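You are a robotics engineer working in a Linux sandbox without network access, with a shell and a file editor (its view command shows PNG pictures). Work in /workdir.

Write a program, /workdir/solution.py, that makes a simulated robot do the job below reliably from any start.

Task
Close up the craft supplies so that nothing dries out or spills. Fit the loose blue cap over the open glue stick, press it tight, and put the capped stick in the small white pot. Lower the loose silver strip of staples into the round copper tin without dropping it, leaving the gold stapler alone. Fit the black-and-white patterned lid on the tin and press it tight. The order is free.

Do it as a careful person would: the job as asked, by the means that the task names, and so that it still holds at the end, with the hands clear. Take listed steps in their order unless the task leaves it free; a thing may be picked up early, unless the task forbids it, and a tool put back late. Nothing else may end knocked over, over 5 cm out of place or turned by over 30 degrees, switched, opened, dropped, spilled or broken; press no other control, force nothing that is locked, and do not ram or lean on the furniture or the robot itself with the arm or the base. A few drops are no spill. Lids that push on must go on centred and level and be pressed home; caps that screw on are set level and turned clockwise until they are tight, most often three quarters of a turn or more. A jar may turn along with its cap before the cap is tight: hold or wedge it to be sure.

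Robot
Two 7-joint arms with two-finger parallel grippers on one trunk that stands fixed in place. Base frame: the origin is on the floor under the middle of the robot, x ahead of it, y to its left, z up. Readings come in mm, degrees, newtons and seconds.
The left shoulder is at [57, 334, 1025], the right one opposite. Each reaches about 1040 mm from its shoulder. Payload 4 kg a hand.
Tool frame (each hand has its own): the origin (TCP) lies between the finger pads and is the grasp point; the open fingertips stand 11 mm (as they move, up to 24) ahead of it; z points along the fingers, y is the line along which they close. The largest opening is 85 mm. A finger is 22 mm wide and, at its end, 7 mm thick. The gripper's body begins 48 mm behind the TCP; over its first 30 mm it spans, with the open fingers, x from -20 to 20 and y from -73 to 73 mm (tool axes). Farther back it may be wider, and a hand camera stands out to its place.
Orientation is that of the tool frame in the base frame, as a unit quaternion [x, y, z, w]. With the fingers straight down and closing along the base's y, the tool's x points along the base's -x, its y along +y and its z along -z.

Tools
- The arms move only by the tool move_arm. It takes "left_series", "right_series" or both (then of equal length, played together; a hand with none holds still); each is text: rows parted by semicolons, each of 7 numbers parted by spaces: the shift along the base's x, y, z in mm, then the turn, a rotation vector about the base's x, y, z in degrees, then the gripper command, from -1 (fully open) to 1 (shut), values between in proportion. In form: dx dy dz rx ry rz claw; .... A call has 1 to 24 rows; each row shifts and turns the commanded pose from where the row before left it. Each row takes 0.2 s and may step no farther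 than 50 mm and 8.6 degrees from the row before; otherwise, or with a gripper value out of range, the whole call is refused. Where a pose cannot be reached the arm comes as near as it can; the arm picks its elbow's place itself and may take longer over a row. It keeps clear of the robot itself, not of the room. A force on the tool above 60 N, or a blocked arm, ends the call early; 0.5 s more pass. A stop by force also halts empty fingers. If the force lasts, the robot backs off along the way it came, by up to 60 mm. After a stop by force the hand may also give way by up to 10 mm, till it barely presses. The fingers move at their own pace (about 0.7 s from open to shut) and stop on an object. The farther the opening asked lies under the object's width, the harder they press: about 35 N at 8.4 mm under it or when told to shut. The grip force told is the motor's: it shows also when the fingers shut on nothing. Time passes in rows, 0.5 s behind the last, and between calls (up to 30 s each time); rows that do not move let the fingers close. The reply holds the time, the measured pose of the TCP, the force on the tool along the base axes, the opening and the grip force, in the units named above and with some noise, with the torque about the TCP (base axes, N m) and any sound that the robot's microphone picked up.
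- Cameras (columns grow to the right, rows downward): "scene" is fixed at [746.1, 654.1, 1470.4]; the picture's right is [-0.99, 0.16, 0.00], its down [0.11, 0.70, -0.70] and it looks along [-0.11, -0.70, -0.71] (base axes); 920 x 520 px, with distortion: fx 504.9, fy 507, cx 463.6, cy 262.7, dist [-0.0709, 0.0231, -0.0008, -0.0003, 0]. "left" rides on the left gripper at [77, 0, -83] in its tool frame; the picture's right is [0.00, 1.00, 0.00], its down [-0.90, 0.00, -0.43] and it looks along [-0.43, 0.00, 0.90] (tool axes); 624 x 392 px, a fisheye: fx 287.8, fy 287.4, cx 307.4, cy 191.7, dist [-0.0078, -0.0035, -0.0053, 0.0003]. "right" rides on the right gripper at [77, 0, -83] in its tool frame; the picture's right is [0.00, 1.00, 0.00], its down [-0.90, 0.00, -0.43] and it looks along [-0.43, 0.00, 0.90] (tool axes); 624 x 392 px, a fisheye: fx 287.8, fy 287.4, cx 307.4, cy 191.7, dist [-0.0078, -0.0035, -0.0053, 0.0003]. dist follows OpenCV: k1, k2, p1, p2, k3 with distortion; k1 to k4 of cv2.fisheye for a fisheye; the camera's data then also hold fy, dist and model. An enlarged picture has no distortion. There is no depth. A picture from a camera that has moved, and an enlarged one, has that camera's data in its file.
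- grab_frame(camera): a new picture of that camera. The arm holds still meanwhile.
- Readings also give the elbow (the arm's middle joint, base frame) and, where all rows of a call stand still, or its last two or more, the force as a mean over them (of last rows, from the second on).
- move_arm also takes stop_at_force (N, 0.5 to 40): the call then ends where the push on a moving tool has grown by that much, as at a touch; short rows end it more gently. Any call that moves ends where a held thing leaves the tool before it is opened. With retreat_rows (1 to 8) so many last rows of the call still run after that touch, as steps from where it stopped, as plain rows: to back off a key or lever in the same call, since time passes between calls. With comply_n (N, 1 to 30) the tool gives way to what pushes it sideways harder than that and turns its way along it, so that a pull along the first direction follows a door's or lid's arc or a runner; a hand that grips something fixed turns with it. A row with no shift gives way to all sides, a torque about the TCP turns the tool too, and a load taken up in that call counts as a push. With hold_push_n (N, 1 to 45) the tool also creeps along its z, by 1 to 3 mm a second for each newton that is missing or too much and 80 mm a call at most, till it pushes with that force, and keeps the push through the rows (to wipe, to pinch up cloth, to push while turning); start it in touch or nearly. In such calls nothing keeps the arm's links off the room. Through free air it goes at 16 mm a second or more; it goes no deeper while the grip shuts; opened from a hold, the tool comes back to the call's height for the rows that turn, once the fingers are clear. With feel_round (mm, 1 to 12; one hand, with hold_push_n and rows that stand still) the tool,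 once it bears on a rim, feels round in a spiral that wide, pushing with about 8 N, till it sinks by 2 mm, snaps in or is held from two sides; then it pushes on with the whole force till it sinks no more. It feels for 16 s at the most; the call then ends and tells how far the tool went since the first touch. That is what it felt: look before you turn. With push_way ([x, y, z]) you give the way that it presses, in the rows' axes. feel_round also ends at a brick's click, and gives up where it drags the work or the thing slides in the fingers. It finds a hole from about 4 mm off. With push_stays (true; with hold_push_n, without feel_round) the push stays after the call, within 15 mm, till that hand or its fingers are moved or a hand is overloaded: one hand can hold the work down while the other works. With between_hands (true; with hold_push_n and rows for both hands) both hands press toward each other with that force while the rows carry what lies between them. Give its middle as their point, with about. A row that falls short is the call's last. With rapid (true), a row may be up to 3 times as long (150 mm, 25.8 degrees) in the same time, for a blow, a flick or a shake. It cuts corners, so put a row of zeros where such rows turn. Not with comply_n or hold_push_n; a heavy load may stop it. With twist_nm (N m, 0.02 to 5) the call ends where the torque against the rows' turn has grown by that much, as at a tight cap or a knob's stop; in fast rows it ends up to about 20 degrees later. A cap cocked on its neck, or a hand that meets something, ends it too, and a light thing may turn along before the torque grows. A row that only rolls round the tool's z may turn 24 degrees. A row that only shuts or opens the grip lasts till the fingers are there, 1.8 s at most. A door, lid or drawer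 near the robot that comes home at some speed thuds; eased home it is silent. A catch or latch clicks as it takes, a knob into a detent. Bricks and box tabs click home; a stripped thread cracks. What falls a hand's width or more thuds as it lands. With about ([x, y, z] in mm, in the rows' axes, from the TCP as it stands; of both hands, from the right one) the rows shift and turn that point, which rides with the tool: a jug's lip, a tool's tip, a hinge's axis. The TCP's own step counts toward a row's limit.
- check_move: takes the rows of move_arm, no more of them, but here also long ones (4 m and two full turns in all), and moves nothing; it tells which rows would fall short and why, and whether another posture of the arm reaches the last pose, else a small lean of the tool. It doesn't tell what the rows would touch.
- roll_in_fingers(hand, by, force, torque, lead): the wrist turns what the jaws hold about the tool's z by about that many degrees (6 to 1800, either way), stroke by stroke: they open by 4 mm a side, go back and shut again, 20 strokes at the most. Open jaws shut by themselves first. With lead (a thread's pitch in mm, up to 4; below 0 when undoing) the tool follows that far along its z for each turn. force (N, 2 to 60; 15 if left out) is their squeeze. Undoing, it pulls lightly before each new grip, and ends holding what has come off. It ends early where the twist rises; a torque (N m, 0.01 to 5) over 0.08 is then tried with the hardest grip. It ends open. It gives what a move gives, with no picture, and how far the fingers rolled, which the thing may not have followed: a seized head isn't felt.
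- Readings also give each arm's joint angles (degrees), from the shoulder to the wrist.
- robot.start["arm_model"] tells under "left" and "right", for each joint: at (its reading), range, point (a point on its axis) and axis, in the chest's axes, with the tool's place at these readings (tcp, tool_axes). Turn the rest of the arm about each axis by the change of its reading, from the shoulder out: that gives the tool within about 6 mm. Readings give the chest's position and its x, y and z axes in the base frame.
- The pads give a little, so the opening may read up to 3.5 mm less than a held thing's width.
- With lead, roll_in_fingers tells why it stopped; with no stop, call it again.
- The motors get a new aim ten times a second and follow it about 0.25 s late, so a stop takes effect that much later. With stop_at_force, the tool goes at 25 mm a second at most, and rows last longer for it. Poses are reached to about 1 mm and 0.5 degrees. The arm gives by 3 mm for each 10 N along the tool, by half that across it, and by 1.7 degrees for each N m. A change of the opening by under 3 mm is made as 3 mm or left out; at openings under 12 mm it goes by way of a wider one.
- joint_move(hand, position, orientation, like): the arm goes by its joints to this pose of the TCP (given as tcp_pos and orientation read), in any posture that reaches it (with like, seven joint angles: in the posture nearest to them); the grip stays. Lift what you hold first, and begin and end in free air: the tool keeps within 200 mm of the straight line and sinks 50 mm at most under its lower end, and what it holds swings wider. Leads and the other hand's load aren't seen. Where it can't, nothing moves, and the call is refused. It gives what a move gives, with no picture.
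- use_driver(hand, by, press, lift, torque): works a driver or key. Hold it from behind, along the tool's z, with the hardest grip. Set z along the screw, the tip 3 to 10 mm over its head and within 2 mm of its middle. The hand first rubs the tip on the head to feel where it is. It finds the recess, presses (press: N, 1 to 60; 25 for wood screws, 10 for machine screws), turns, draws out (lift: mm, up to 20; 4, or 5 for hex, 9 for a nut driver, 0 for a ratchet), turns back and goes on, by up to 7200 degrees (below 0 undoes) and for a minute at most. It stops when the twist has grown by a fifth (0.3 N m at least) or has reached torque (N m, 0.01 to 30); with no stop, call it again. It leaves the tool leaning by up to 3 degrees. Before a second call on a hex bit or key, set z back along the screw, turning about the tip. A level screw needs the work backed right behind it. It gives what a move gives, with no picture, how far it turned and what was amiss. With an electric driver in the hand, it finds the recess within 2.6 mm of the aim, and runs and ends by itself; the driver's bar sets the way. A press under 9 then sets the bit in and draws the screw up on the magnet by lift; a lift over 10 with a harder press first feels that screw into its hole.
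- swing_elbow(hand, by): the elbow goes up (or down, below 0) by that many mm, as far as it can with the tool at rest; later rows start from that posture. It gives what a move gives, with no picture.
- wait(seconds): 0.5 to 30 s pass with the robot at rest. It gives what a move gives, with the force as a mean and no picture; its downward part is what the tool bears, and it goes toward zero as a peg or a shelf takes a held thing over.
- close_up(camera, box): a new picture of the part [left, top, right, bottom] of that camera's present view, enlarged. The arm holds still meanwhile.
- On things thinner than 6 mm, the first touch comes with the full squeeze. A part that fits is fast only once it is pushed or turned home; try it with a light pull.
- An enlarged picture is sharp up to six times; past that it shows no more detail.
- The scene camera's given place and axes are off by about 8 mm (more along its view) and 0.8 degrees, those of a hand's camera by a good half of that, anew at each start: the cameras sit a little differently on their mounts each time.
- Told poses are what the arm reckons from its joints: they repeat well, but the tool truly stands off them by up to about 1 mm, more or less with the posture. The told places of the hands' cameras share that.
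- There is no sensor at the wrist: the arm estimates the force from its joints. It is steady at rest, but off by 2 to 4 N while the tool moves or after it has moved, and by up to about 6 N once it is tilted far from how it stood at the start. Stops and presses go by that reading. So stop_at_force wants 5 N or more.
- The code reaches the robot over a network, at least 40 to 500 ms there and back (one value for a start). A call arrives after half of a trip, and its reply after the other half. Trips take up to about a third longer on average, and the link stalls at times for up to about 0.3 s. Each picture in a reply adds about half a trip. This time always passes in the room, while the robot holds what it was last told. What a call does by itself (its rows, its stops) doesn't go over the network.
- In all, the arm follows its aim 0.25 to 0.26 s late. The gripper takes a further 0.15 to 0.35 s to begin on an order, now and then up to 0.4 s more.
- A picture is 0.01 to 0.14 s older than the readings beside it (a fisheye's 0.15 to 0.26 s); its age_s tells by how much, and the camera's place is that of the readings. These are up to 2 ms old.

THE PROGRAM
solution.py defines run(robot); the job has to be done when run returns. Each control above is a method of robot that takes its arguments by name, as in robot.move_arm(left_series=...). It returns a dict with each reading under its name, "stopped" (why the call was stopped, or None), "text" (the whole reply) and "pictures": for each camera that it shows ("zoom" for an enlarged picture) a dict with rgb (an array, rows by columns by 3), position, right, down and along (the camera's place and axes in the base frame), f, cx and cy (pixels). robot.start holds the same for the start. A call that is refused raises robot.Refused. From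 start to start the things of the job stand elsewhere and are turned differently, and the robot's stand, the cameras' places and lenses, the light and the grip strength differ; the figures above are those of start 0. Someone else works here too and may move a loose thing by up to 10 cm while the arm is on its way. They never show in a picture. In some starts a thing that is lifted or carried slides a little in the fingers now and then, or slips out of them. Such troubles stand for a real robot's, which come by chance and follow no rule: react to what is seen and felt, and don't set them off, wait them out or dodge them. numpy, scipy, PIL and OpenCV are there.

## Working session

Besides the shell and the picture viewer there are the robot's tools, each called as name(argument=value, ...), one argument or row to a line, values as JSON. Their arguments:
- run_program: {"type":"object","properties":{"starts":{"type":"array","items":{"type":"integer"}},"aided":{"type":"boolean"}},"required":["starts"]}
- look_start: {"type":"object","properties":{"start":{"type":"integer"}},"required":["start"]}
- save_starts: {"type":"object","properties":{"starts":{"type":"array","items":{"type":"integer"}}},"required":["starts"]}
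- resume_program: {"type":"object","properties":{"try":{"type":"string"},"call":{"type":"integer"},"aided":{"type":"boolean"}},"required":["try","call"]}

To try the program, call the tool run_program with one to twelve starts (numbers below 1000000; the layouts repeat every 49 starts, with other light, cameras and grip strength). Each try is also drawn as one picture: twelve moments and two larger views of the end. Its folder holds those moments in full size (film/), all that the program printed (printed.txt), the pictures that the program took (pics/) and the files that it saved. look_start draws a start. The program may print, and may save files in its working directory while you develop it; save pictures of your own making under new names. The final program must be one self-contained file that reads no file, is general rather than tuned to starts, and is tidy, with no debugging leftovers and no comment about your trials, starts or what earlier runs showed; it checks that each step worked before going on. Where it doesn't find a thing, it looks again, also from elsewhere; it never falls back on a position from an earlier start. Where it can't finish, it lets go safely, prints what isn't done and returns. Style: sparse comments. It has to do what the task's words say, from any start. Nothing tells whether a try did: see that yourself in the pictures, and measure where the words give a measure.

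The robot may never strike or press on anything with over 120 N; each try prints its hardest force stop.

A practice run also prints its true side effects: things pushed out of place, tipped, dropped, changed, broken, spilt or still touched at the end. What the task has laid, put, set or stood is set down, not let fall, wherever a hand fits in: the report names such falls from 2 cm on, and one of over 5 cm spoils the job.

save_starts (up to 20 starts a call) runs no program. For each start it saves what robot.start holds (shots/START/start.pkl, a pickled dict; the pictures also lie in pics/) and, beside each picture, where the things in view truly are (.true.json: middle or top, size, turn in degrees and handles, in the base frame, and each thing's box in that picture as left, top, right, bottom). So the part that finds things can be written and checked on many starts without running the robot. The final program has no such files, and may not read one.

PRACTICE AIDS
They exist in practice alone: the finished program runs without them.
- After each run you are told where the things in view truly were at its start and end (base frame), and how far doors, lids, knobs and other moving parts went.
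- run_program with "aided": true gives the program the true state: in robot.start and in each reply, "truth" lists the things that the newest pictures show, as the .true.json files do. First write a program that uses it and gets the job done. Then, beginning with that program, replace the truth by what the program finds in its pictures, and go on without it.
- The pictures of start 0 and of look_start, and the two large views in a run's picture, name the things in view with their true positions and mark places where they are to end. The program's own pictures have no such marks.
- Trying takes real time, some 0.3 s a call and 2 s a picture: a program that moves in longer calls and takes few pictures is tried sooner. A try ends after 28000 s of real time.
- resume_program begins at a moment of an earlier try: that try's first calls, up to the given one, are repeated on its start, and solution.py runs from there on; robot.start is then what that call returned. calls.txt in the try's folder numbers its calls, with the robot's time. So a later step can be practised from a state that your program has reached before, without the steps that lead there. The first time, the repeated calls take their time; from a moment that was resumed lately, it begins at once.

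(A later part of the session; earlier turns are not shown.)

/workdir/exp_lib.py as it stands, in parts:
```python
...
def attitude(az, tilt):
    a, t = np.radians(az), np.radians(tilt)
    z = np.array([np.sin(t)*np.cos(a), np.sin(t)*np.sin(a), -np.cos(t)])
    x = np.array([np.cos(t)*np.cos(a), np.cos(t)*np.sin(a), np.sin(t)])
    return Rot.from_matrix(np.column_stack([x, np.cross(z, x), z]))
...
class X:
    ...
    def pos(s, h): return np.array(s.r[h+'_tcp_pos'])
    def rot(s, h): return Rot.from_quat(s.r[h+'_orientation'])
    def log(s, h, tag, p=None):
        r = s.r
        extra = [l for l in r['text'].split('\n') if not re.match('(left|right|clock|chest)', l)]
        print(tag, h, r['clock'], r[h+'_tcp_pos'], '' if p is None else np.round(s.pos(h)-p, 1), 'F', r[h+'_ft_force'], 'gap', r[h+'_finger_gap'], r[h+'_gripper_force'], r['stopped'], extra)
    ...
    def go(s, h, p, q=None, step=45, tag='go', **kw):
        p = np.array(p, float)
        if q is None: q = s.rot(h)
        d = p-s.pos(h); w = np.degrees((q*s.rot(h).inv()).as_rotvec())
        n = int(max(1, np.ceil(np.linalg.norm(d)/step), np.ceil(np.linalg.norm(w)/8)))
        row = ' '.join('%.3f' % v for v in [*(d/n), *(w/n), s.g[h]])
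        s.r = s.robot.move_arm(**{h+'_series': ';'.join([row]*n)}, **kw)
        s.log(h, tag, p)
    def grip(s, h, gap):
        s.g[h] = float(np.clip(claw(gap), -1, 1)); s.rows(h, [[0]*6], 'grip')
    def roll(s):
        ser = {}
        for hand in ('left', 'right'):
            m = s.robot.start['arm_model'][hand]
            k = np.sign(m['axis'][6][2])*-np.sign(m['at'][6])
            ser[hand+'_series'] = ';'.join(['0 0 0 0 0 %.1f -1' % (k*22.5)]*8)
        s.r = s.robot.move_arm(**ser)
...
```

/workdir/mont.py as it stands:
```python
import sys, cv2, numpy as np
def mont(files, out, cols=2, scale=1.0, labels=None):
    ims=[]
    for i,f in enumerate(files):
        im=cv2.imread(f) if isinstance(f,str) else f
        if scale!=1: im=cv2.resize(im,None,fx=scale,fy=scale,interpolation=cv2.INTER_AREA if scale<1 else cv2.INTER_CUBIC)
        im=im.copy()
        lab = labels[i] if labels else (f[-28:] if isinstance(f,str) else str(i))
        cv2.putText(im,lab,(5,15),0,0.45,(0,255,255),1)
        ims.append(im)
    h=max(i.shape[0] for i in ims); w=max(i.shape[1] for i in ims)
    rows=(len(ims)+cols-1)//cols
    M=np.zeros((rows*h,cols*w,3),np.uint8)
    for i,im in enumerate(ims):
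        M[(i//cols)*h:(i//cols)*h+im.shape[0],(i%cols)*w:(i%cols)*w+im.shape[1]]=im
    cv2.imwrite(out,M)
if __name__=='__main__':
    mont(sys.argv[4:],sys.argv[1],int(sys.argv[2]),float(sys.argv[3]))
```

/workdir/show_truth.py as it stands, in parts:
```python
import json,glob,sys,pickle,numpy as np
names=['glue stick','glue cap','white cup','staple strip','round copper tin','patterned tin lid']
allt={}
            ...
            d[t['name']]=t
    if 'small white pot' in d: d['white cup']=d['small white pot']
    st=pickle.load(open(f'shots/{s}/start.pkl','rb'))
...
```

View /workdir/tmp/m.png

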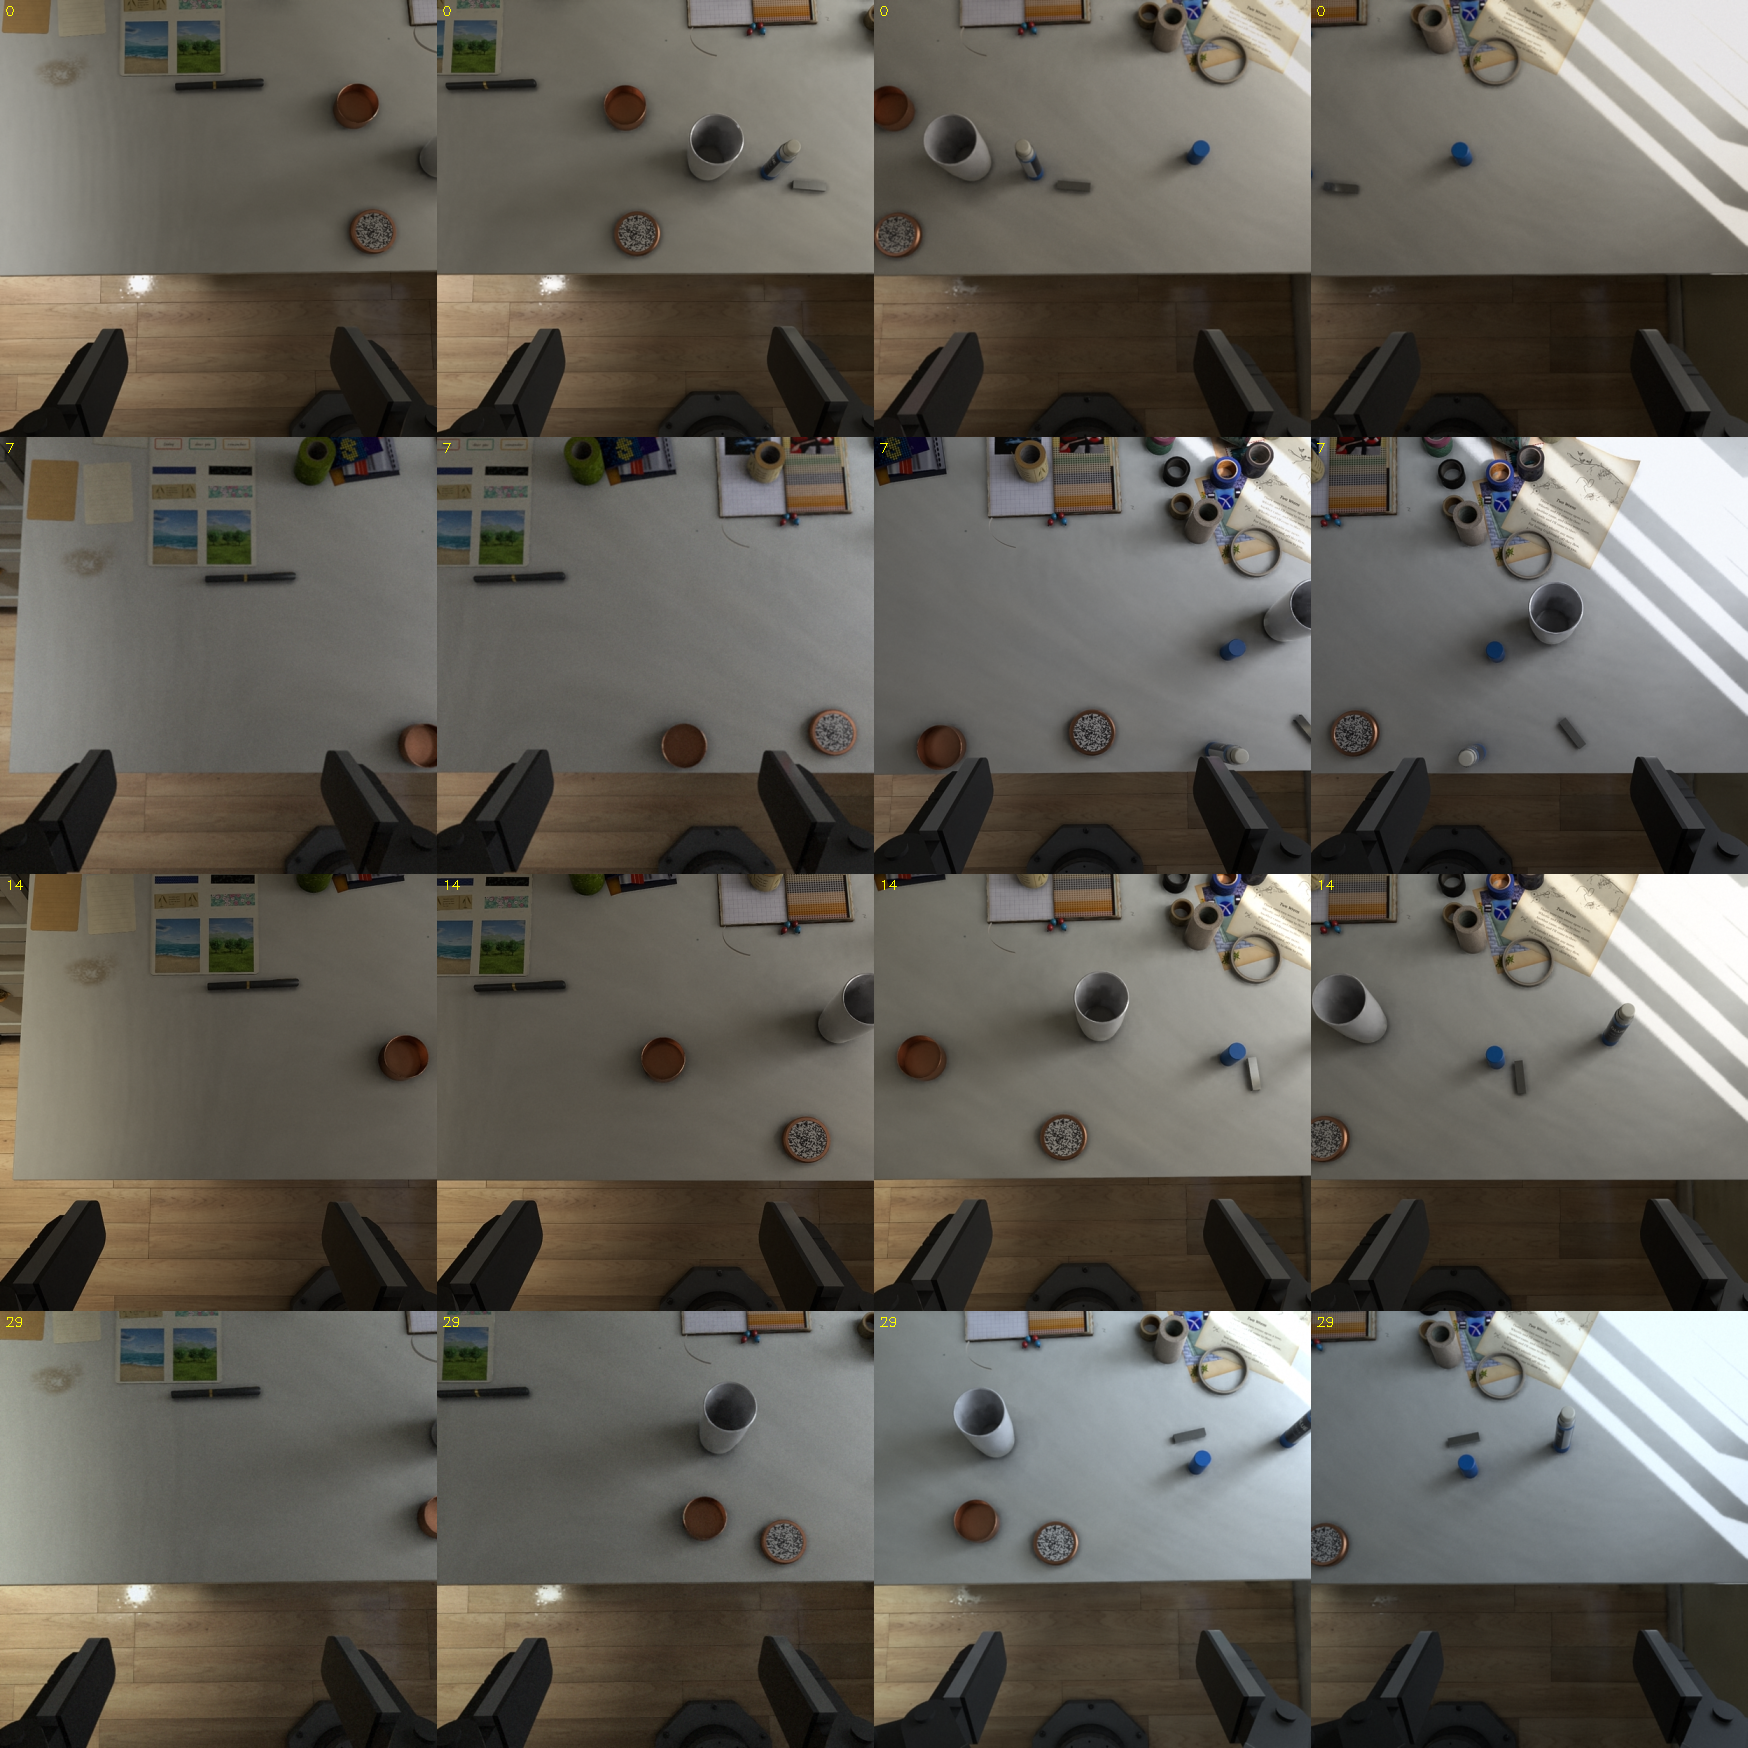

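```bash
cd /workdir; python3 - <<'E'
import pickle,cv2
from mont import mont
ims=[];labs=[]
for s in (0,3,7,14,29):
    d=pickle.load(open(f'runs/008_start{s}/data.pkl','rb'))
    for i in (9,14,15,16,17,18,19):
        ims.append(d[i]['pic']['rgb'][...,::-1]); labs.append(str(s)+d[i]['tag'])
mont(ims,'tmp/m.png',7,0.44,labs)
E
```

```text
(no output)
```

View /workdir/tmp/m.png

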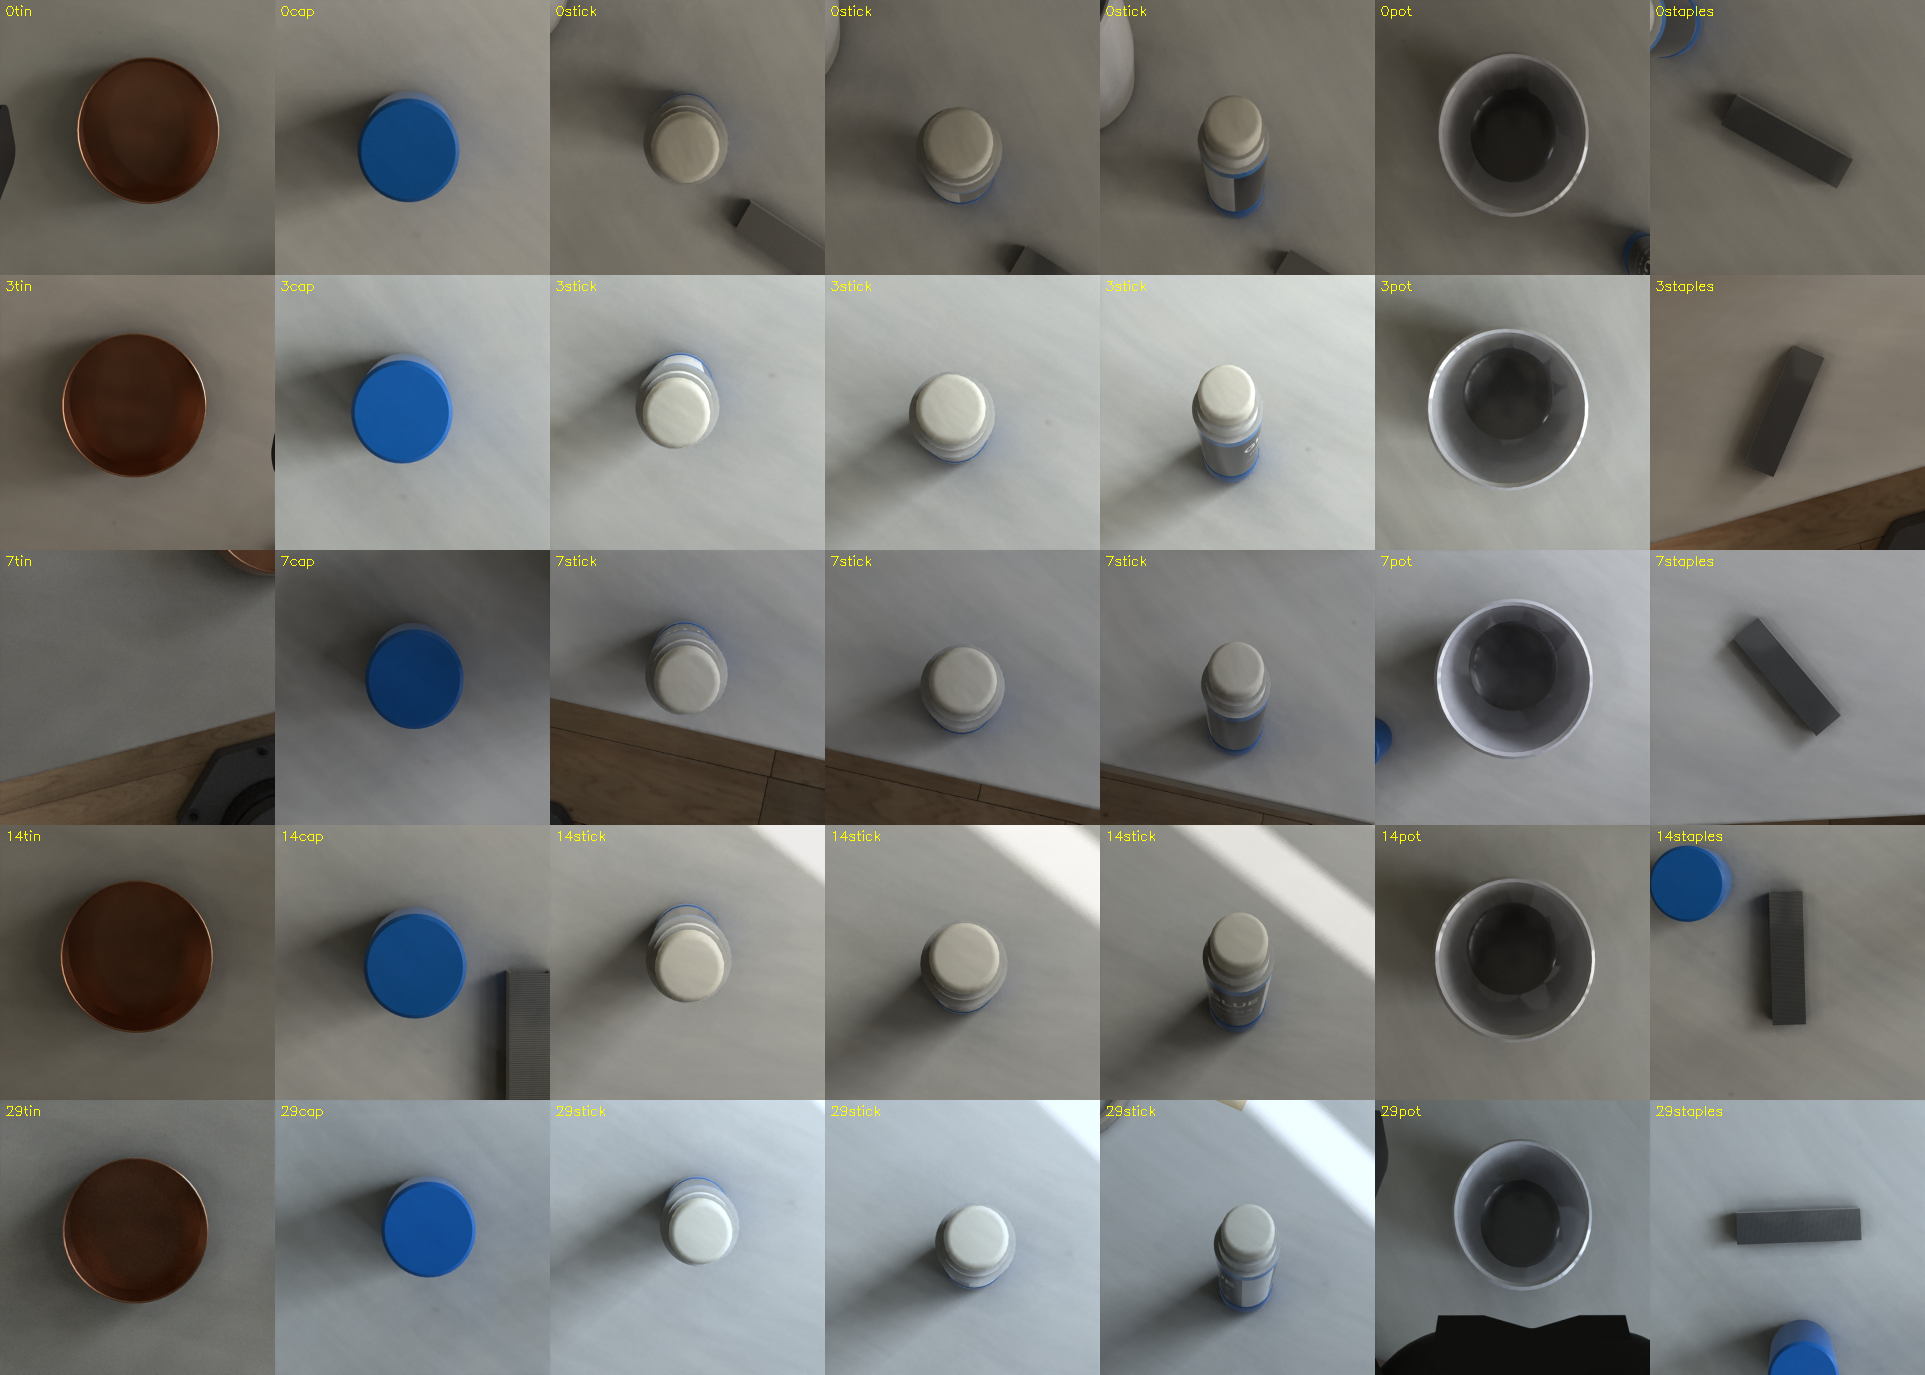

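```bash
cd /workdir; python3 - <<'E'
import pickle,cv2,json,numpy as np
# side view of the stick from the scene camera, enlarged, with a height ruler along its axis
im=cv2.imread('runs/005_start1/pics/035_zoom.png'); j=json.load(open('runs/005_start1/pics/035_zoom.json'))
a=cv2.resize(im[90:430,380:540],None,fx=3,fy=3,interpolation=cv2.INTER_CUBIC)
a=np.clip(a.astype(float)*1.8,0,255).astype(np.uint8)
d=pickle.load(open('runs/008_start3/data.pkl','rb'))
b=cv2.resize(d[17]['pic']['rgb'][170:510,170:410,::-1],None,fx=3,fy=3,interpolation=cv2.INTER_CUBIC)
c=cv2.resize(d[8]['pic']['rgb'][60:400,80:340,::-1],None,fx=3,fy=3,interpolation=cv2.INTER_CUBIC)
c=np.clip(c.astype(float)*1.5,0,255).astype(np.uint8)
cv2.imwrite('tmp/m.png',np.hstack([a,b,c])); print(j)
E
```

```text
{'position': [1136.2, -311.3, 1411.9], 'right': [0.5602, 0.8284, 0.0], 'down': [0.5345, -0.3614, -0.764], 'along': [-0.6329, 0.4279, -0.6453], 'f': 3589.0, 'cx': 483.2, 'cy': -175.7, 'age_s': 0.084}
```

View /workdir/tmp/m.png

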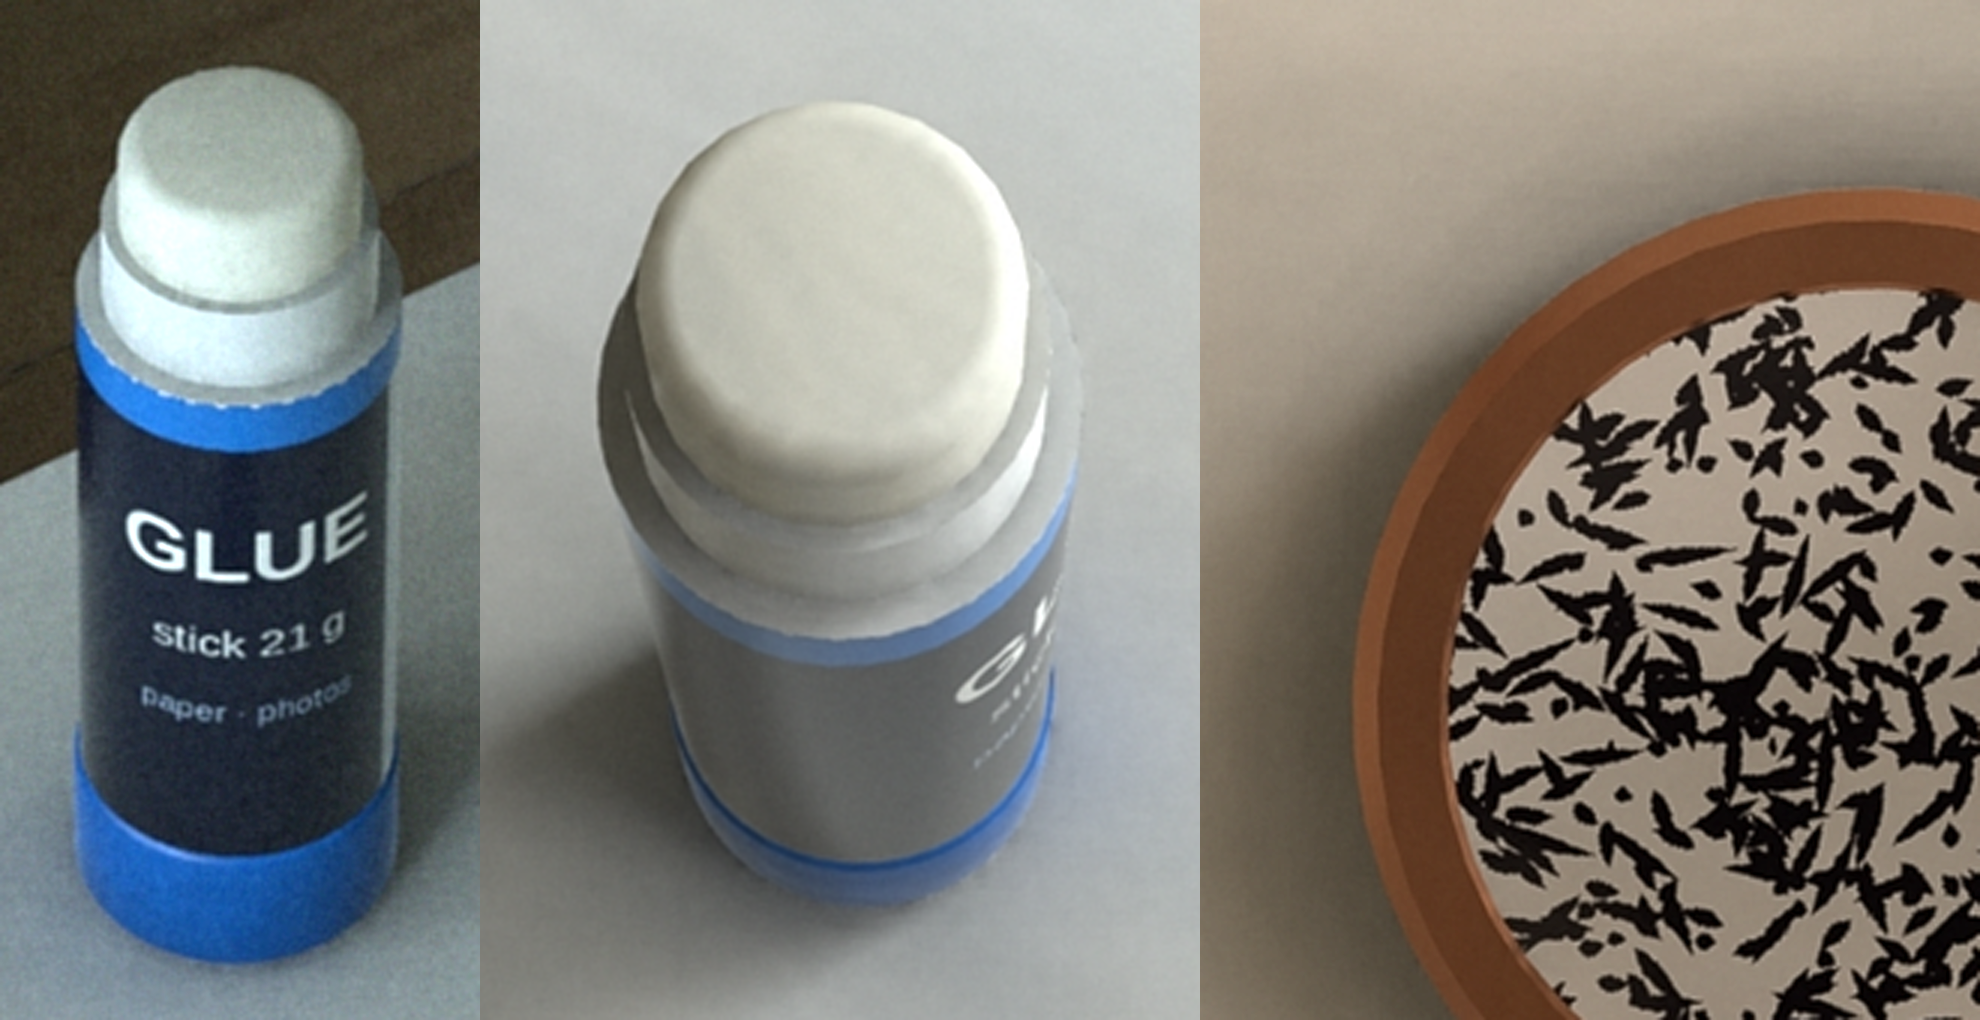

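```bash
cd /workdir; cat > vis0.py <<'E'
import numpy as np, cv2, itertools, pickle, glob
from scipy.spatial.transform import Rotation as Rot
from scipy.optimize import least_squares
UP=np.array([0,0,1.])
def unit(v): return v/np.linalg.norm(v,axis=-1,keepdims=True)
def sample(img, uv):
    sh=uv.shape[:-1]; m=uv.reshape(-1,sh[-1],2).astype(np.float32)
    out=[cv2.remap(img,m[i:i+30000],None,cv2.INTER_LINEAR) for i in range(0,len(m),30000)]
    return np.concatenate(out).reshape(sh+img.shape[2:])
class View:
    def __init__(s,pic,mount=np.zeros(6)):
        s.told=Rot.from_matrix(np.column_stack([pic['right'],pic['down'],pic['along']])).as_matrix()
        s.told_at=np.array(pic['position'])
        s.R=s.told@Rot.from_rotvec(mount[3:]).as_matrix(); s.C=s.told_at+s.told@mount[:3]
        s.f=pic['f']; s.c=np.array([pic['cx'],pic['cy']]); s.rgb=pic['rgb']
        s.log=np.log(s.rgb.astype(np.float32)+15); s.fields={}
    def project(s,P):
        v=(P-s.C)@s.R
        return s.c+s.f*v[...,:2]/np.maximum(v[...,2:],1)
    def field(s,sig):
        if sig not in s.fields:
            g=cv2.GaussianBlur(s.log,(0,0),sig)
            gx,gy=(cv2.Sobel(g,cv2.CV_32F,a,1-a)*(sig*2.5/8) for a in (1,0))
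            xx,yy,xy=(gx*gx).mean(2),(gy*gy).mean(2),(gx*gy).mean(2)
            e=xx+yy+1e-9; k=0.03**2+3*np.median(e)
            s.fields[sig]=np.dstack([xx-yy,2*xy])*(np.log1p(e/k)/e)[...,None]
        return s.fields[sig]
def ring_edges(rings,hull,eye,n=72):
    a=(np.arange(n)+.5)*2*np.pi/n; u=np.column_stack([np.cos(a),np.sin(a),0*a])
    P=np.concatenate([r*u+z*UP for r,z in rings]); T=np.tile(np.cross(UP,u),(len(rings),1)); idx=np.repeat(np.arange(len(rings)),n)
    zs=np.arange(0.25,hull[-1][1],0.5); R=np.interp(zs,[h[1] for h in hull],[h[0] for h in hull])
    k=(zs[None]-P[:,2:])/(eye[2]-P[:,2:])
    rho=np.linalg.norm(P[:,None,:2]+k[...,None]*(eye[:2]-P[:,:2])[:,None],axis=2)
    vis=~((k>0)&(rho<R-0.15)&(zs[None]-P[:,2:]>1.0)).any(1)
    return P[vis],T[vis],idx[vis]
def search(view,P,T,moves,sig):
    uv=view.project(P); t=unit(view.project(P+0.1*T)-uv)
    w=np.column_stack([t[:,1]**2-t[:,0]**2,-2*t[:,0]*t[:,1]]).astype(np.float32)
    J=np.array([view.project(P+d)-uv for d,n in moves])
    g=np.array(list(itertools.product(*[range(-n,n+1) for d,n in moves])),float)
    sc=(sample(view.field(sig),uv+np.tensordot(g,J,1))*w).sum(2)
    m=sc.mean(1); i=m.argmax()
    return g[i],m[i],sc[i]
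def fit(view,rings,hull,at,reach=12,rng=6):
    at=np.array(at,float); px=np.linalg.norm(at-view.C)/view.f
    for sig,step,n,rs,rn in ((5,1.0,reach,3,rng//3),(2.5,0.4,4,1,3 if rng else 0),(1.2,0.15,4,0.4,3 if rng else 0),(1.2,0.04,4,0.12,3 if rng else 0)):
        P,T,idx=ring_edges(rings,hull,view.C-at)
        ray=unit(at+UP*hull[-1][1]-view.C)
        ax=np.array([[step,0,0],[0,step,0],ray*rs])
        g,m,sc=search(view,P+at,T,list(zip(ax,(n,n,rn))),sig); at=at+g@ax
    return at,m,[round(float(sc[idx==i].mean()),1) if (idx==i).any() else None for i in range(len(rings))]
MODELS={
 'lid':([(34,7.5),(32.2,9),(28,9),(34,0)],[(34,0),(34,7.5),(32.2,9)]),
 'tin':([(32,16),(31.3,16),(32,0)],[(32,0),(32,16)]),
 'cap':([(13.25,27),(12.3,28),(13.25,0)],[(13.25,0),(13.25,27),(12.3,28)]),
 'stick':([(9.5,79.5),(10.85,73),(12.6,65),(12.6,59),(12.6,12),(13,0)],[(13,0),(13,12),(12.6,12.1),(12.6,65),(10.85,65.1),(10.85,73),(9.5,73.1),(9.5,79.5),(8.5,81)]),
 'pot':([(35.5,70),(33.5,70)],[(30,0),(35.5,70)]),
}
NAMES={'lid':'patterned tin lid','tin':'round copper tin','cap':'glue cap','stick':'glue stick','pot':'small white pot','staples':'staple strip'}
def truth(e,tag):
    for t in e['truth']:
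        if t['name']==NAMES[tag] or (tag=='pot' and t['name']=='white cup'): return np.array([*t.get('centre',t.get('top'))[:2],750.]),t['yaw']
    return None,None
E
cat > t1.py <<'E'
from vis0 import *
from mont import mont
import time
np.set_printoptions(precision=2,suppress=True,linewidth=200)
for s in (0,3,7):
    d=pickle.load(open(f'runs/008_start{s}/data.pkl','rb'))
    for e in d:
        if e['tag'] in MODELS:
            p,_=truth(e,e['tag'])
            if p is None: continue
            v=View(e['pic']); t=time.time()
            at,m,per=fit(v,*MODELS[e['tag']],p,rng=9)
            print(s,e['tag'],at-p,'cam',(at-p)@v.told,'%.2f'%m,per,'%.2f'%(time.time()-t))
E
python3 t1.py
```

```text
0 lid [-3.48 -4.37 -0.67] cam [4.73 2.97 0.71] 3.14 [3.5, 2.3, 3.6, 3.4] 0.12
0 lid [-4.98 -0.57 -0.67] cam [4.45 2.31 0.67] 3.13 [3.7, 2.1, 3.5, 3.8] 0.10
0 lid [ 0.5  -6.18 -0.5 ] cam [4.81 3.9  0.58] 2.95 [3.5, 1.9, 3.4, 3.2] 0.10
0 lid [-3.36 -5.02 -1.16] cam [5.34 3.04 0.17] 3.05 [3.6, 2.0, 3.6, None] 0.10
0 lid [-2.89 -4.62 -0.27] cam [4.9  2.38 0.28] 3.35 [3.5, 2.9, 3.6, 3.5] 0.10
0 tin [-3.09 -5.22  0.2 ] cam [ 5.41  2.67 -0.64] 5.16 [4.8, 5.5, None] 0.09
0 cap [-5.17  1.26 -4.72] cam [-2.15  5.24  4.31] 4.08 [5.0, 3.6, 2.9] 0.09
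0 cap [-3.6   3.76 -4.99] cam [-1.46  5.75  4.1 ] 4.10 [4.9, 3.7, 3.0] 0.10
0 cap [-4.9  -2.36 -4.86] cam [-2.24  5.68  3.98] 4.26 [5.1, 3.5, 3.9] 0.10
0 cap [-5.16  0.58 -4.56] cam [-1.5   6.21  2.63] 4.15 [4.9, 3.4, None] 0.09
0 cap [-5.36  1.16 -2.97] cam [-2.1   5.29  2.54] 4.18 [5.1, 3.9, 2.8] 0.10
0 stick [-4.62 -0.79 -7.53] cam [-1.42  5.66  6.68] 1.56 [1.6, 1.6, 0.8, 0.9, 3.4, 2.7] 0.13
0 stick [-4.77 -0.02 -2.39] cam [-2.16  4.59  1.64] 1.94 [1.9, 1.9, 1.1, 1.4, 4.0, 2.6] 0.12
0 stick [-4.82  0.3   3.58] cam [-2.45  3.51 -4.22] 2.57 [2.0, 2.0, 2.6, 3.2, 4.2, 2.2] 0.12
0 pot [-4.91 -2.55  2.4 ] cam [-0.49  3.98 -4.5 ] 2.89 [3.5, 2.3] 0.09
3 lid [-1.43  1.19 -0.63] cam [-0.85  1.65  0.66] 3.11 [3.0, 3.1, 3.3, 3.2] 0.11
3 lid [ 0.73  1.23 -0.55] cam [-1.22  0.75  0.56] 3.06 [3.2, 2.7, 3.2, 3.2] 0.10
3 lid [-2.68 -0.95 -0.03] cam [-0.88  2.71  0.05] 2.99 [3.2, 2.7, 3.1, 3.1] 0.10
3 lid [-1.29  1.21 -0.92] cam [-0.9   1.74  0.36] 3.20 [3.2, 3.1, 3.3, None] 0.10
3 lid [-1.75  1.4   0.  ] cam [-0.98  2.02  0.02] 3.35 [3.2, 3.6, 3.4, 3.2] 0.10
3 tin [-1.66  0.79  0.9 ] cam [-0.68  1.72 -0.89] 4.95 [4.8, 5.4, 3.5] 0.10
3 cap [-2.98  2.73 -5.53] cam [-3.46  2.56  5.32] 4.21 [5.1, 3.7, 3.1] 0.10
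3 cap [-1.03  3.21 -5.58] cam [-2.49  3.12  5.16] 4.23 [4.9, 3.7, 3.4] 0.09
3 cap [-4.22  0.52 -5.27] cam [-3.8   2.79  4.85] 4.41 [5.2, 3.6, 4.3] 0.09
3 cap [-2.75  2.56 -4.56] cam [-3.22  3.33  3.66] 4.32 [5.1, 3.6, None] 0.09
3 cap [-3.1   2.74 -3.41] cam [-3.47  2.52  3.22] 4.25 [5.1, 3.9, 2.9] 0.09
3 stick [-1.67  3.08 -1.82] cam [-3.29  1.39  1.7 ] 2.51 [2.8, 2.5, 1.6, 2.1, 4.5, 2.7] 0.12
3 stick [-1.46  2.99 -5.4 ] cam [-3.15  1.48  5.3 ] 1.79 [1.5, 1.4, 1.2, 1.8, 4.0, 3.6] 0.13
3 stick [-2.04  3.97  3.11] cam [-4.19  1.27 -3.22] 2.62 [2.2, 1.7, 2.9, 2.9, 4.0, 2.6] 0.11
3 pot [-3.41  2.35 -1.87] cam [-3.75  1.89  1.73] 3.65 [4.8, 2.5] 0.10
7 lid [4.08 0.45 0.59] cam [-2.6  -3.17 -0.62] 3.01 [3.1, 2.5, 3.4, 2.4] 0.10
7 lid [ 1.12 -1.94  0.19] cam [-0.9  -2.05 -0.22] 3.12 [3.3, 2.6, 3.5, 2.4] 0.11
7 lid [4.31 3.62 0.31] cam [-2.24 -5.16 -0.32] 2.88 [3.1, 2.1, 3.4, None] 0.10
7 lid [3.65 0.62 1.32] cam [-2.52 -3.   -0.33] 3.04 [3.2, 2.5, 3.5, None] 0.10
7 lid [3.78 0.22 0.31] cam [-2.26 -3.03 -0.33] 3.32 [3.2, 3.1, 3.6, 2.5] 0.10
7 tin [  4.4    6.74 -10.56] cam [-7.58 -2.59 10.59] 0.15 [0.1, 0.1, 0.2] 0.10
7 cap [ 2.72  1.34 -9.85] cam [-0.93 -2.05 10.06] 3.54 [4.9, 2.8, 2.0] 0.10
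7 cap [  3.05   0.94 -10.01] cam [-2.41 -0.39 10.22] 3.74 [4.6, 2.7, 4.3] 0.09
7 cap [ 2.15  1.17 -9.54] cam [ 0.8  -0.69  9.79] 3.73 [4.8, 2.5, 4.5] 0.09
7 cap [ 3.48  1.51 -9.8 ] cam [-0.99 -0.16 10.46] 3.69 [4.6, 2.8, None] 0.09
7 cap [ 2.05  0.86 -8.31] cam [-0.61 -1.48  8.45] 3.64 [4.9, 3.1, 1.7] 0.09
7 stick [ 3.09  1.33 -4.37] cam [-0.59 -2.95  4.62] 2.16 [2.6, 1.9, 1.4, 2.0, 2.7, 3.4] 0.13
7 stick [ 3.28  0.76 -8.98] cam [ 0.02 -2.64  9.22] 1.80 [2.5, 1.2, 1.4, 1.2, 2.7, 2.5] 0.11
7 stick [ 2.74  1.44 -1.37] cam [-0.79 -2.88  1.6 ] 2.51 [2.5, 2.2, 3.0, 2.7, 3.2, 1.5] 0.11
7 pot [ 3.05  1.18 -6.35] cam [-1.15 -2.53  6.58] 3.96 [4.7, 3.2] 0.09
```

```bash
cd /workdir; cat > t2.py <<'E'
from vis0 import *
np.set_printoptions(precision=2,suppress=True,linewidth=200)
starts=(0,3,7,14,29,48)
obs=[]
for s in starts:
    d=pickle.load(open(f'runs/008_start{s}/data.pkl','rb'))
    for e in d:
        if e['tag'] in MODELS:
            p,_=truth(e,e['tag'])
            if p is None: continue
            obs.append(dict(s=s,tag=e['tag'],hand=e['hand'],v=View(e['pic']),p=p,at=p))
def score(o,rings,hull,at,sig=1.2):
    P,T,idx=ring_edges(rings,hull,o['v'].C-at)
    return search(o['v'],P+at,T,[(UP,0)],sig)[2].sum()
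# shape up to scale: alternate pose fit and per-ring search
for tag in MODELS:
    rings,hull=MODELS[tag]; rings=list(rings)
    O=[o for o in obs if o['tag']==tag]
    for it in range(3):
        for o in O:
            o['at'],o['m'],o['per']=fit(o['v'],rings,hull,o['at'],reach=12 if it==0 else 1,rng=15 if it==0 else 3)
        O=[o for o in O if o['m']>1]
        for i,(r,z) in enumerate(rings):
            if i==0 and tag!='stick' or i==2 and tag=='stick': continue
            c=[(r+a,z+b) for a in np.arange(-.3,.31,.1) for b in np.arange(-1.5,1.51,.5)]
            sc=np.zeros(len(c))
            for o in O:
                P,T,idx=ring_edges([rings[i]],hull,o['v'].C-o['at'])
                if len(P)==0: continue
                u=unit(P*[1,1,0])
                g,m,_=search(o['v'],P+o['at'],T,[(UP,0)],1.2)
                uv=o['v'].project(P+o['at']); t=unit(o['v'].project(P+o['at']+.1*T)-uv); w=np.column_stack([t[:,1]**2-t[:,0]**2,-2*t[:,0]*t[:,1]])
                Q=np.array([o['v'].project(u*a+UP*b+o['at']) for a,b in c])
                sc+=(sample(o['v'].field(1.2),Q)*w).sum((1,2))
            rings[i]=tuple(round(float(x),2) for x in c[sc.argmax()])
        print(tag,rings,np.mean([o['m'] for o in O]).round(2))
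    MODELS[tag]=(rings,hull)
    for o in O: o['at'],o['m'],o['per']=fit(o['v'],rings,hull,o['at'],reach=1,rng=3)
obs=[o for o in obs if o['m']>1]
tags=list(MODELS); cams=sorted({(o['s'],o['hand']) for o in obs}); things=sorted({(o['s'],o['tag']) for o in obs})
H={t:MODELS[t][1][-1][1] for t in tags}
def res(x,show=False):
    sc=x[:5]; M=x[5:5+6*len(cams)].reshape(-1,6); X=x[5+6*len(cams):].reshape(-1,2); r=[]
    for o in obs:
        v=o['v']; m=M[cams.index((o['s'],o['hand']))]
        loc=(o['at']+UP*H[o['tag']]-v.told_at)@v.told*(1+sc[tags.index(o['tag'])]/100)
        w=v.told_at+v.told@(m[:3]+Rot.from_rotvec(np.radians(m[3:])).apply(loc))
        e=w-[*X[things.index((o['s'],o['tag']))],750+H[o['tag']]-0.4]
        if show: print(o['s'],o['tag'],e,(w-o['p'])[:2])
        r+=list(e/[.2,.2,.5 if o['tag'] in('lid','tin','cap') else 2])
    return np.concatenate([r,(M/[3,3,3,.3,.3,.3]).ravel()])
x0=np.concatenate([np.zeros(5+6*len(cams))]+[[o for o in obs if (o['s'],o['tag'])==t][0]['p'][:2] for t in things])
r=least_squares(res,x0,loss='soft_l1'); res(r.x,True)
print(dict(zip(tags,r.x[:5].round(2)))); print(r.x[5:5+6*len(cams)].reshape(-1,6))
E
python3 t2.py | awk 'NR<=60 || NR>100'
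```

```text
lid [(34, 7.5), (32.1, 9.5), (27.8, 9.0), (34.2, 1.5)] 3.27
lid [(34, 7.5), (32.1, 9.5), (27.8, 9.0), (34.2, 3.0)] 3.42
lid [(34, 7.5), (32.1, 9.5), (27.8, 9.0), (34.2, 4.5)] 3.42
tin [(32, 16), (31.4, 15.5), (31.7, 1.5)] 4.81
tin [(32, 16), (31.5, 15.0), (31.4, 0.0)] 4.97
tin [(32, 16), (31.5, 15.0), (31.1, -1.5)] 5.0
cap [(13.25, 27), (12.2, 28.5), (13.35, 1.0)] 4.12
cap [(13.25, 27), (12.2, 28.5), (13.35, 1.5)] 4.15
cap [(13.25, 27), (12.2, 28.5), (13.35, 2.0)] 4.15
stick [(9.5, 79.5), (10.85, 73.0), (12.6, 65), (12.7, 60.0), (12.6, 12.0), (12.9, 0.5)] 2.15
stick [(9.5, 79.5), (10.85, 73.0), (12.6, 65), (12.7, 60.0), (12.6, 12.5), (12.6, -1.0)] 2.16
stick [(9.5, 79.5), (10.85, 73.0), (12.6, 65), (12.7, 60.0), (12.6, 12.5), (12.9, -0.5)] 2.14
pot [(35.5, 70), (33.7, 69.5)] 3.2
pot [(35.5, 70), (33.8, 69.5)] 3.32
pot [(35.5, 70), (33.9, 69.0)] 3.36
0 lid [ 0.01  0.22 -0.13] [ 0.12 -0.87]
0 lid [-0.06  0.02 -0.22] [ 0.05 -1.06]
0 lid [-0.04 -0.04  0.05] [ 0.07 -1.13]
0 lid [-0.02 -0.14  0.29] [ 0.08 -1.22]
0 lid [ 0.12 -0.01  0.15] [ 0.23 -1.1 ]
0 tin [ 0.   -0.   -0.14] [-0.39 -1.5 ]
0 cap [ 0.24  0.18 -0.16] [-0.37  0.16]
0 cap [-0.03 -0.    0.21] [-0.64 -0.02]
0 cap [-0.03 -0.04  0.01] [-0.64 -0.06]
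0 cap [-0.06 -0.2   0.05] [-0.67 -0.22]
0 cap [-0.04  0.05  0.09] [-0.65  0.02]
0 stick [ -0.07  -0.24 -11.01] [-0.58 -1.02]
0 stick [ 0.03  0.29 -5.28] [-0.48 -0.49]
0 stick [ 0.04 -0.01  1.04] [-0.47 -0.79]
0 pot [-0.   -0.   -5.64] [-0.17 -3.  ]
3 lid [ 0.07  0.05 -0.19] [-0.02 -1.16]
3 lid [-0.04 -0.09 -0.16] [-0.12 -1.29]
3 lid [ 0.03 -0.11  0.  ] [-0.06 -1.31]
3 lid [0.07 0.02 0.12] [-0.01 -1.18]
3 lid [-0.15  0.13  0.24] [-0.24 -1.08]
3 tin [ 0.   -0.    0.14] [-0.05 -1.33]
3 cap [ 0.11  0.11 -0.37] [-0.9   0.14]
3 cap [-0.11 -0.08 -0.11] [-1.12 -0.05]
3 cap [-0.03 -0.18  0.06] [-1.04 -0.15]
3 cap [0.01 0.08 0.16] [-1.    0.11]
3 cap [0.03 0.04 0.37] [-0.98  0.07]
3 stick [0.1  0.03 2.44] [-0.8   0.15]
3 stick [ 0.12 -0.33 -7.34] [-0.78 -0.21]
3 stick [-0.61  0.21  0.93] [-1.51  0.34]
3 pot [-0.   -0.   -7.76] [-0.96 -3.25]
7 lid [0.05 0.2  0.22] [0.46 2.47]
7 lid [-0.04 -0.13 -0.24] [0.37 2.14]
7 lid [ 0.07 -0.1   0.19] [0.47 2.17]
7 lid [-0.02  0.09 -0.05] [0.39 2.36]
7 lid [-0.06 -0.02 -0.24] [0.34 2.25]
7 cap [0.54 0.13 0.17] [3.03 0.63]
7 cap [-0.06 -0.03 -0.18] [2.42 0.47]
7 cap [-0.03 -0.06 -0.27] [2.46 0.44]
7 cap [-0.14  0.13  0.08] [2.35 0.63]
7 cap [ 0.01 -0.17 -0.06] [2.5  0.33]
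7 stick [ 0.55  0.01 -4.96] [2.57 0.56]
7 stick [-0.34 -0.09  0.64] [1.68 0.46]
7 stick [-0.02  0.07  0.79] [2.01 0.61]
7 pot [ 0.   -0.    0.77] [2.81 0.38]
14 lid [-0.11  0.01 -0.22] [-1.41 -0.33]
48 stick [ 0.04  0.13 -2.77] [-0.82 -0.29]
48 stick [ 0.16 -0.22 -8.11] [-0.7  -0.64]
48 stick [-0.3   0.04  0.5 ] [-1.16 -0.38]
48 pot [ 0.   -0.    1.28] [-1.01 -0.01]
{'lid': np.float64(0.05), 'tin': np.float64(0.54), 'cap': np.float64(-3.51), 'stick': np.float64(-0.06), 'pot': np.float64(-2.84)}
[[-3.5  -0.84 -0.29  0.58 -0.07  0.26]
 [ 2.45 -2.61  3.98  0.13 -0.02  0.68]
 [ 2.2  -2.57  0.43 -0.19 -0.08 -0.07]
 [ 3.27  0.07  3.13  0.03 -0.01  0.43]
 [-0.11  3.45  1.05 -0.18  0.08 -0.11]
 [-0.02 -0.04 -1.03 -0.18  0.22  0.06]
 [ 1.89  0.34  8.91  0.32 -0.05 -0.12]
 [-1.64 -0.21  5.48  0.22  0.09  0.01]
 [ 0.26 -1.24  2.35 -0.03  0.23  0.19]
 [-3.51 -0.84 -8.28  0.03 -0.12  0.17]
 [ 1.3  -0.93 -2.01  0.43 -0.04 -0.09]
 [ 5.53 -2.57 -5.57  0.02  0.07 -0.16]]
```

```bash
cd /workdir; cat exp_lib.py > solution.py; cat >> solution.py <<'E'
def run(robot):
    import sys, pickle
    sys.stdout = open('log.txt', 'w')
    x = X(robot); x.roll(); data = []
    sc = robot.start['pictures']['scene']
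    x.go('right', [450, -400, 1050], attitude(0, 20))
    h = 'left'; P = np.array([760., 230, 900])
    v = sc['position']-(P+[-60, 0, 60]); v /= np.linalg.norm(v)
    z = np.array([0, 0, -1.]); z -= v*(z@v); z /= np.linalg.norm(z)
    def shot():
        x.r = robot.wait(seconds=0.5)
        d = x.pos(h)-x.rot(h).apply([0, 0, 90])-sc['position']; u = sc['cx']+sc['f']*(d@sc['right'])/(d@sc['along']); w = sc['cy']+sc['f']*(d@sc['down'])/(d@sc['along'])
        r = robot.close_up(camera='scene', box=[int(u-150), int(max(0, w-130)), int(u+150), int(min(520, w+130))])
        data.append(dict(pic=r['pictures']['zoom'], tcp=x.pos(h), q=x.rot(h).as_quat(), gap=x.r[h+'_finger_gap']))
    x.go(h, P, Rot.from_matrix(np.column_stack([v, np.cross(z, v), z])))
    for g in (85, 26, 0): x.grip(h, g); shot()
    y = v
    x.go(h, P, Rot.from_matrix(np.column_stack([np.cross(y, z), y, z])))
    shot()
    pickle.dump(data, open('data.pkl', 'wb')); sys.stdout.flush()
    robot.close_up(camera='scene', box=[0, 0, 60, 60])
E
```

```text
(no output)
```

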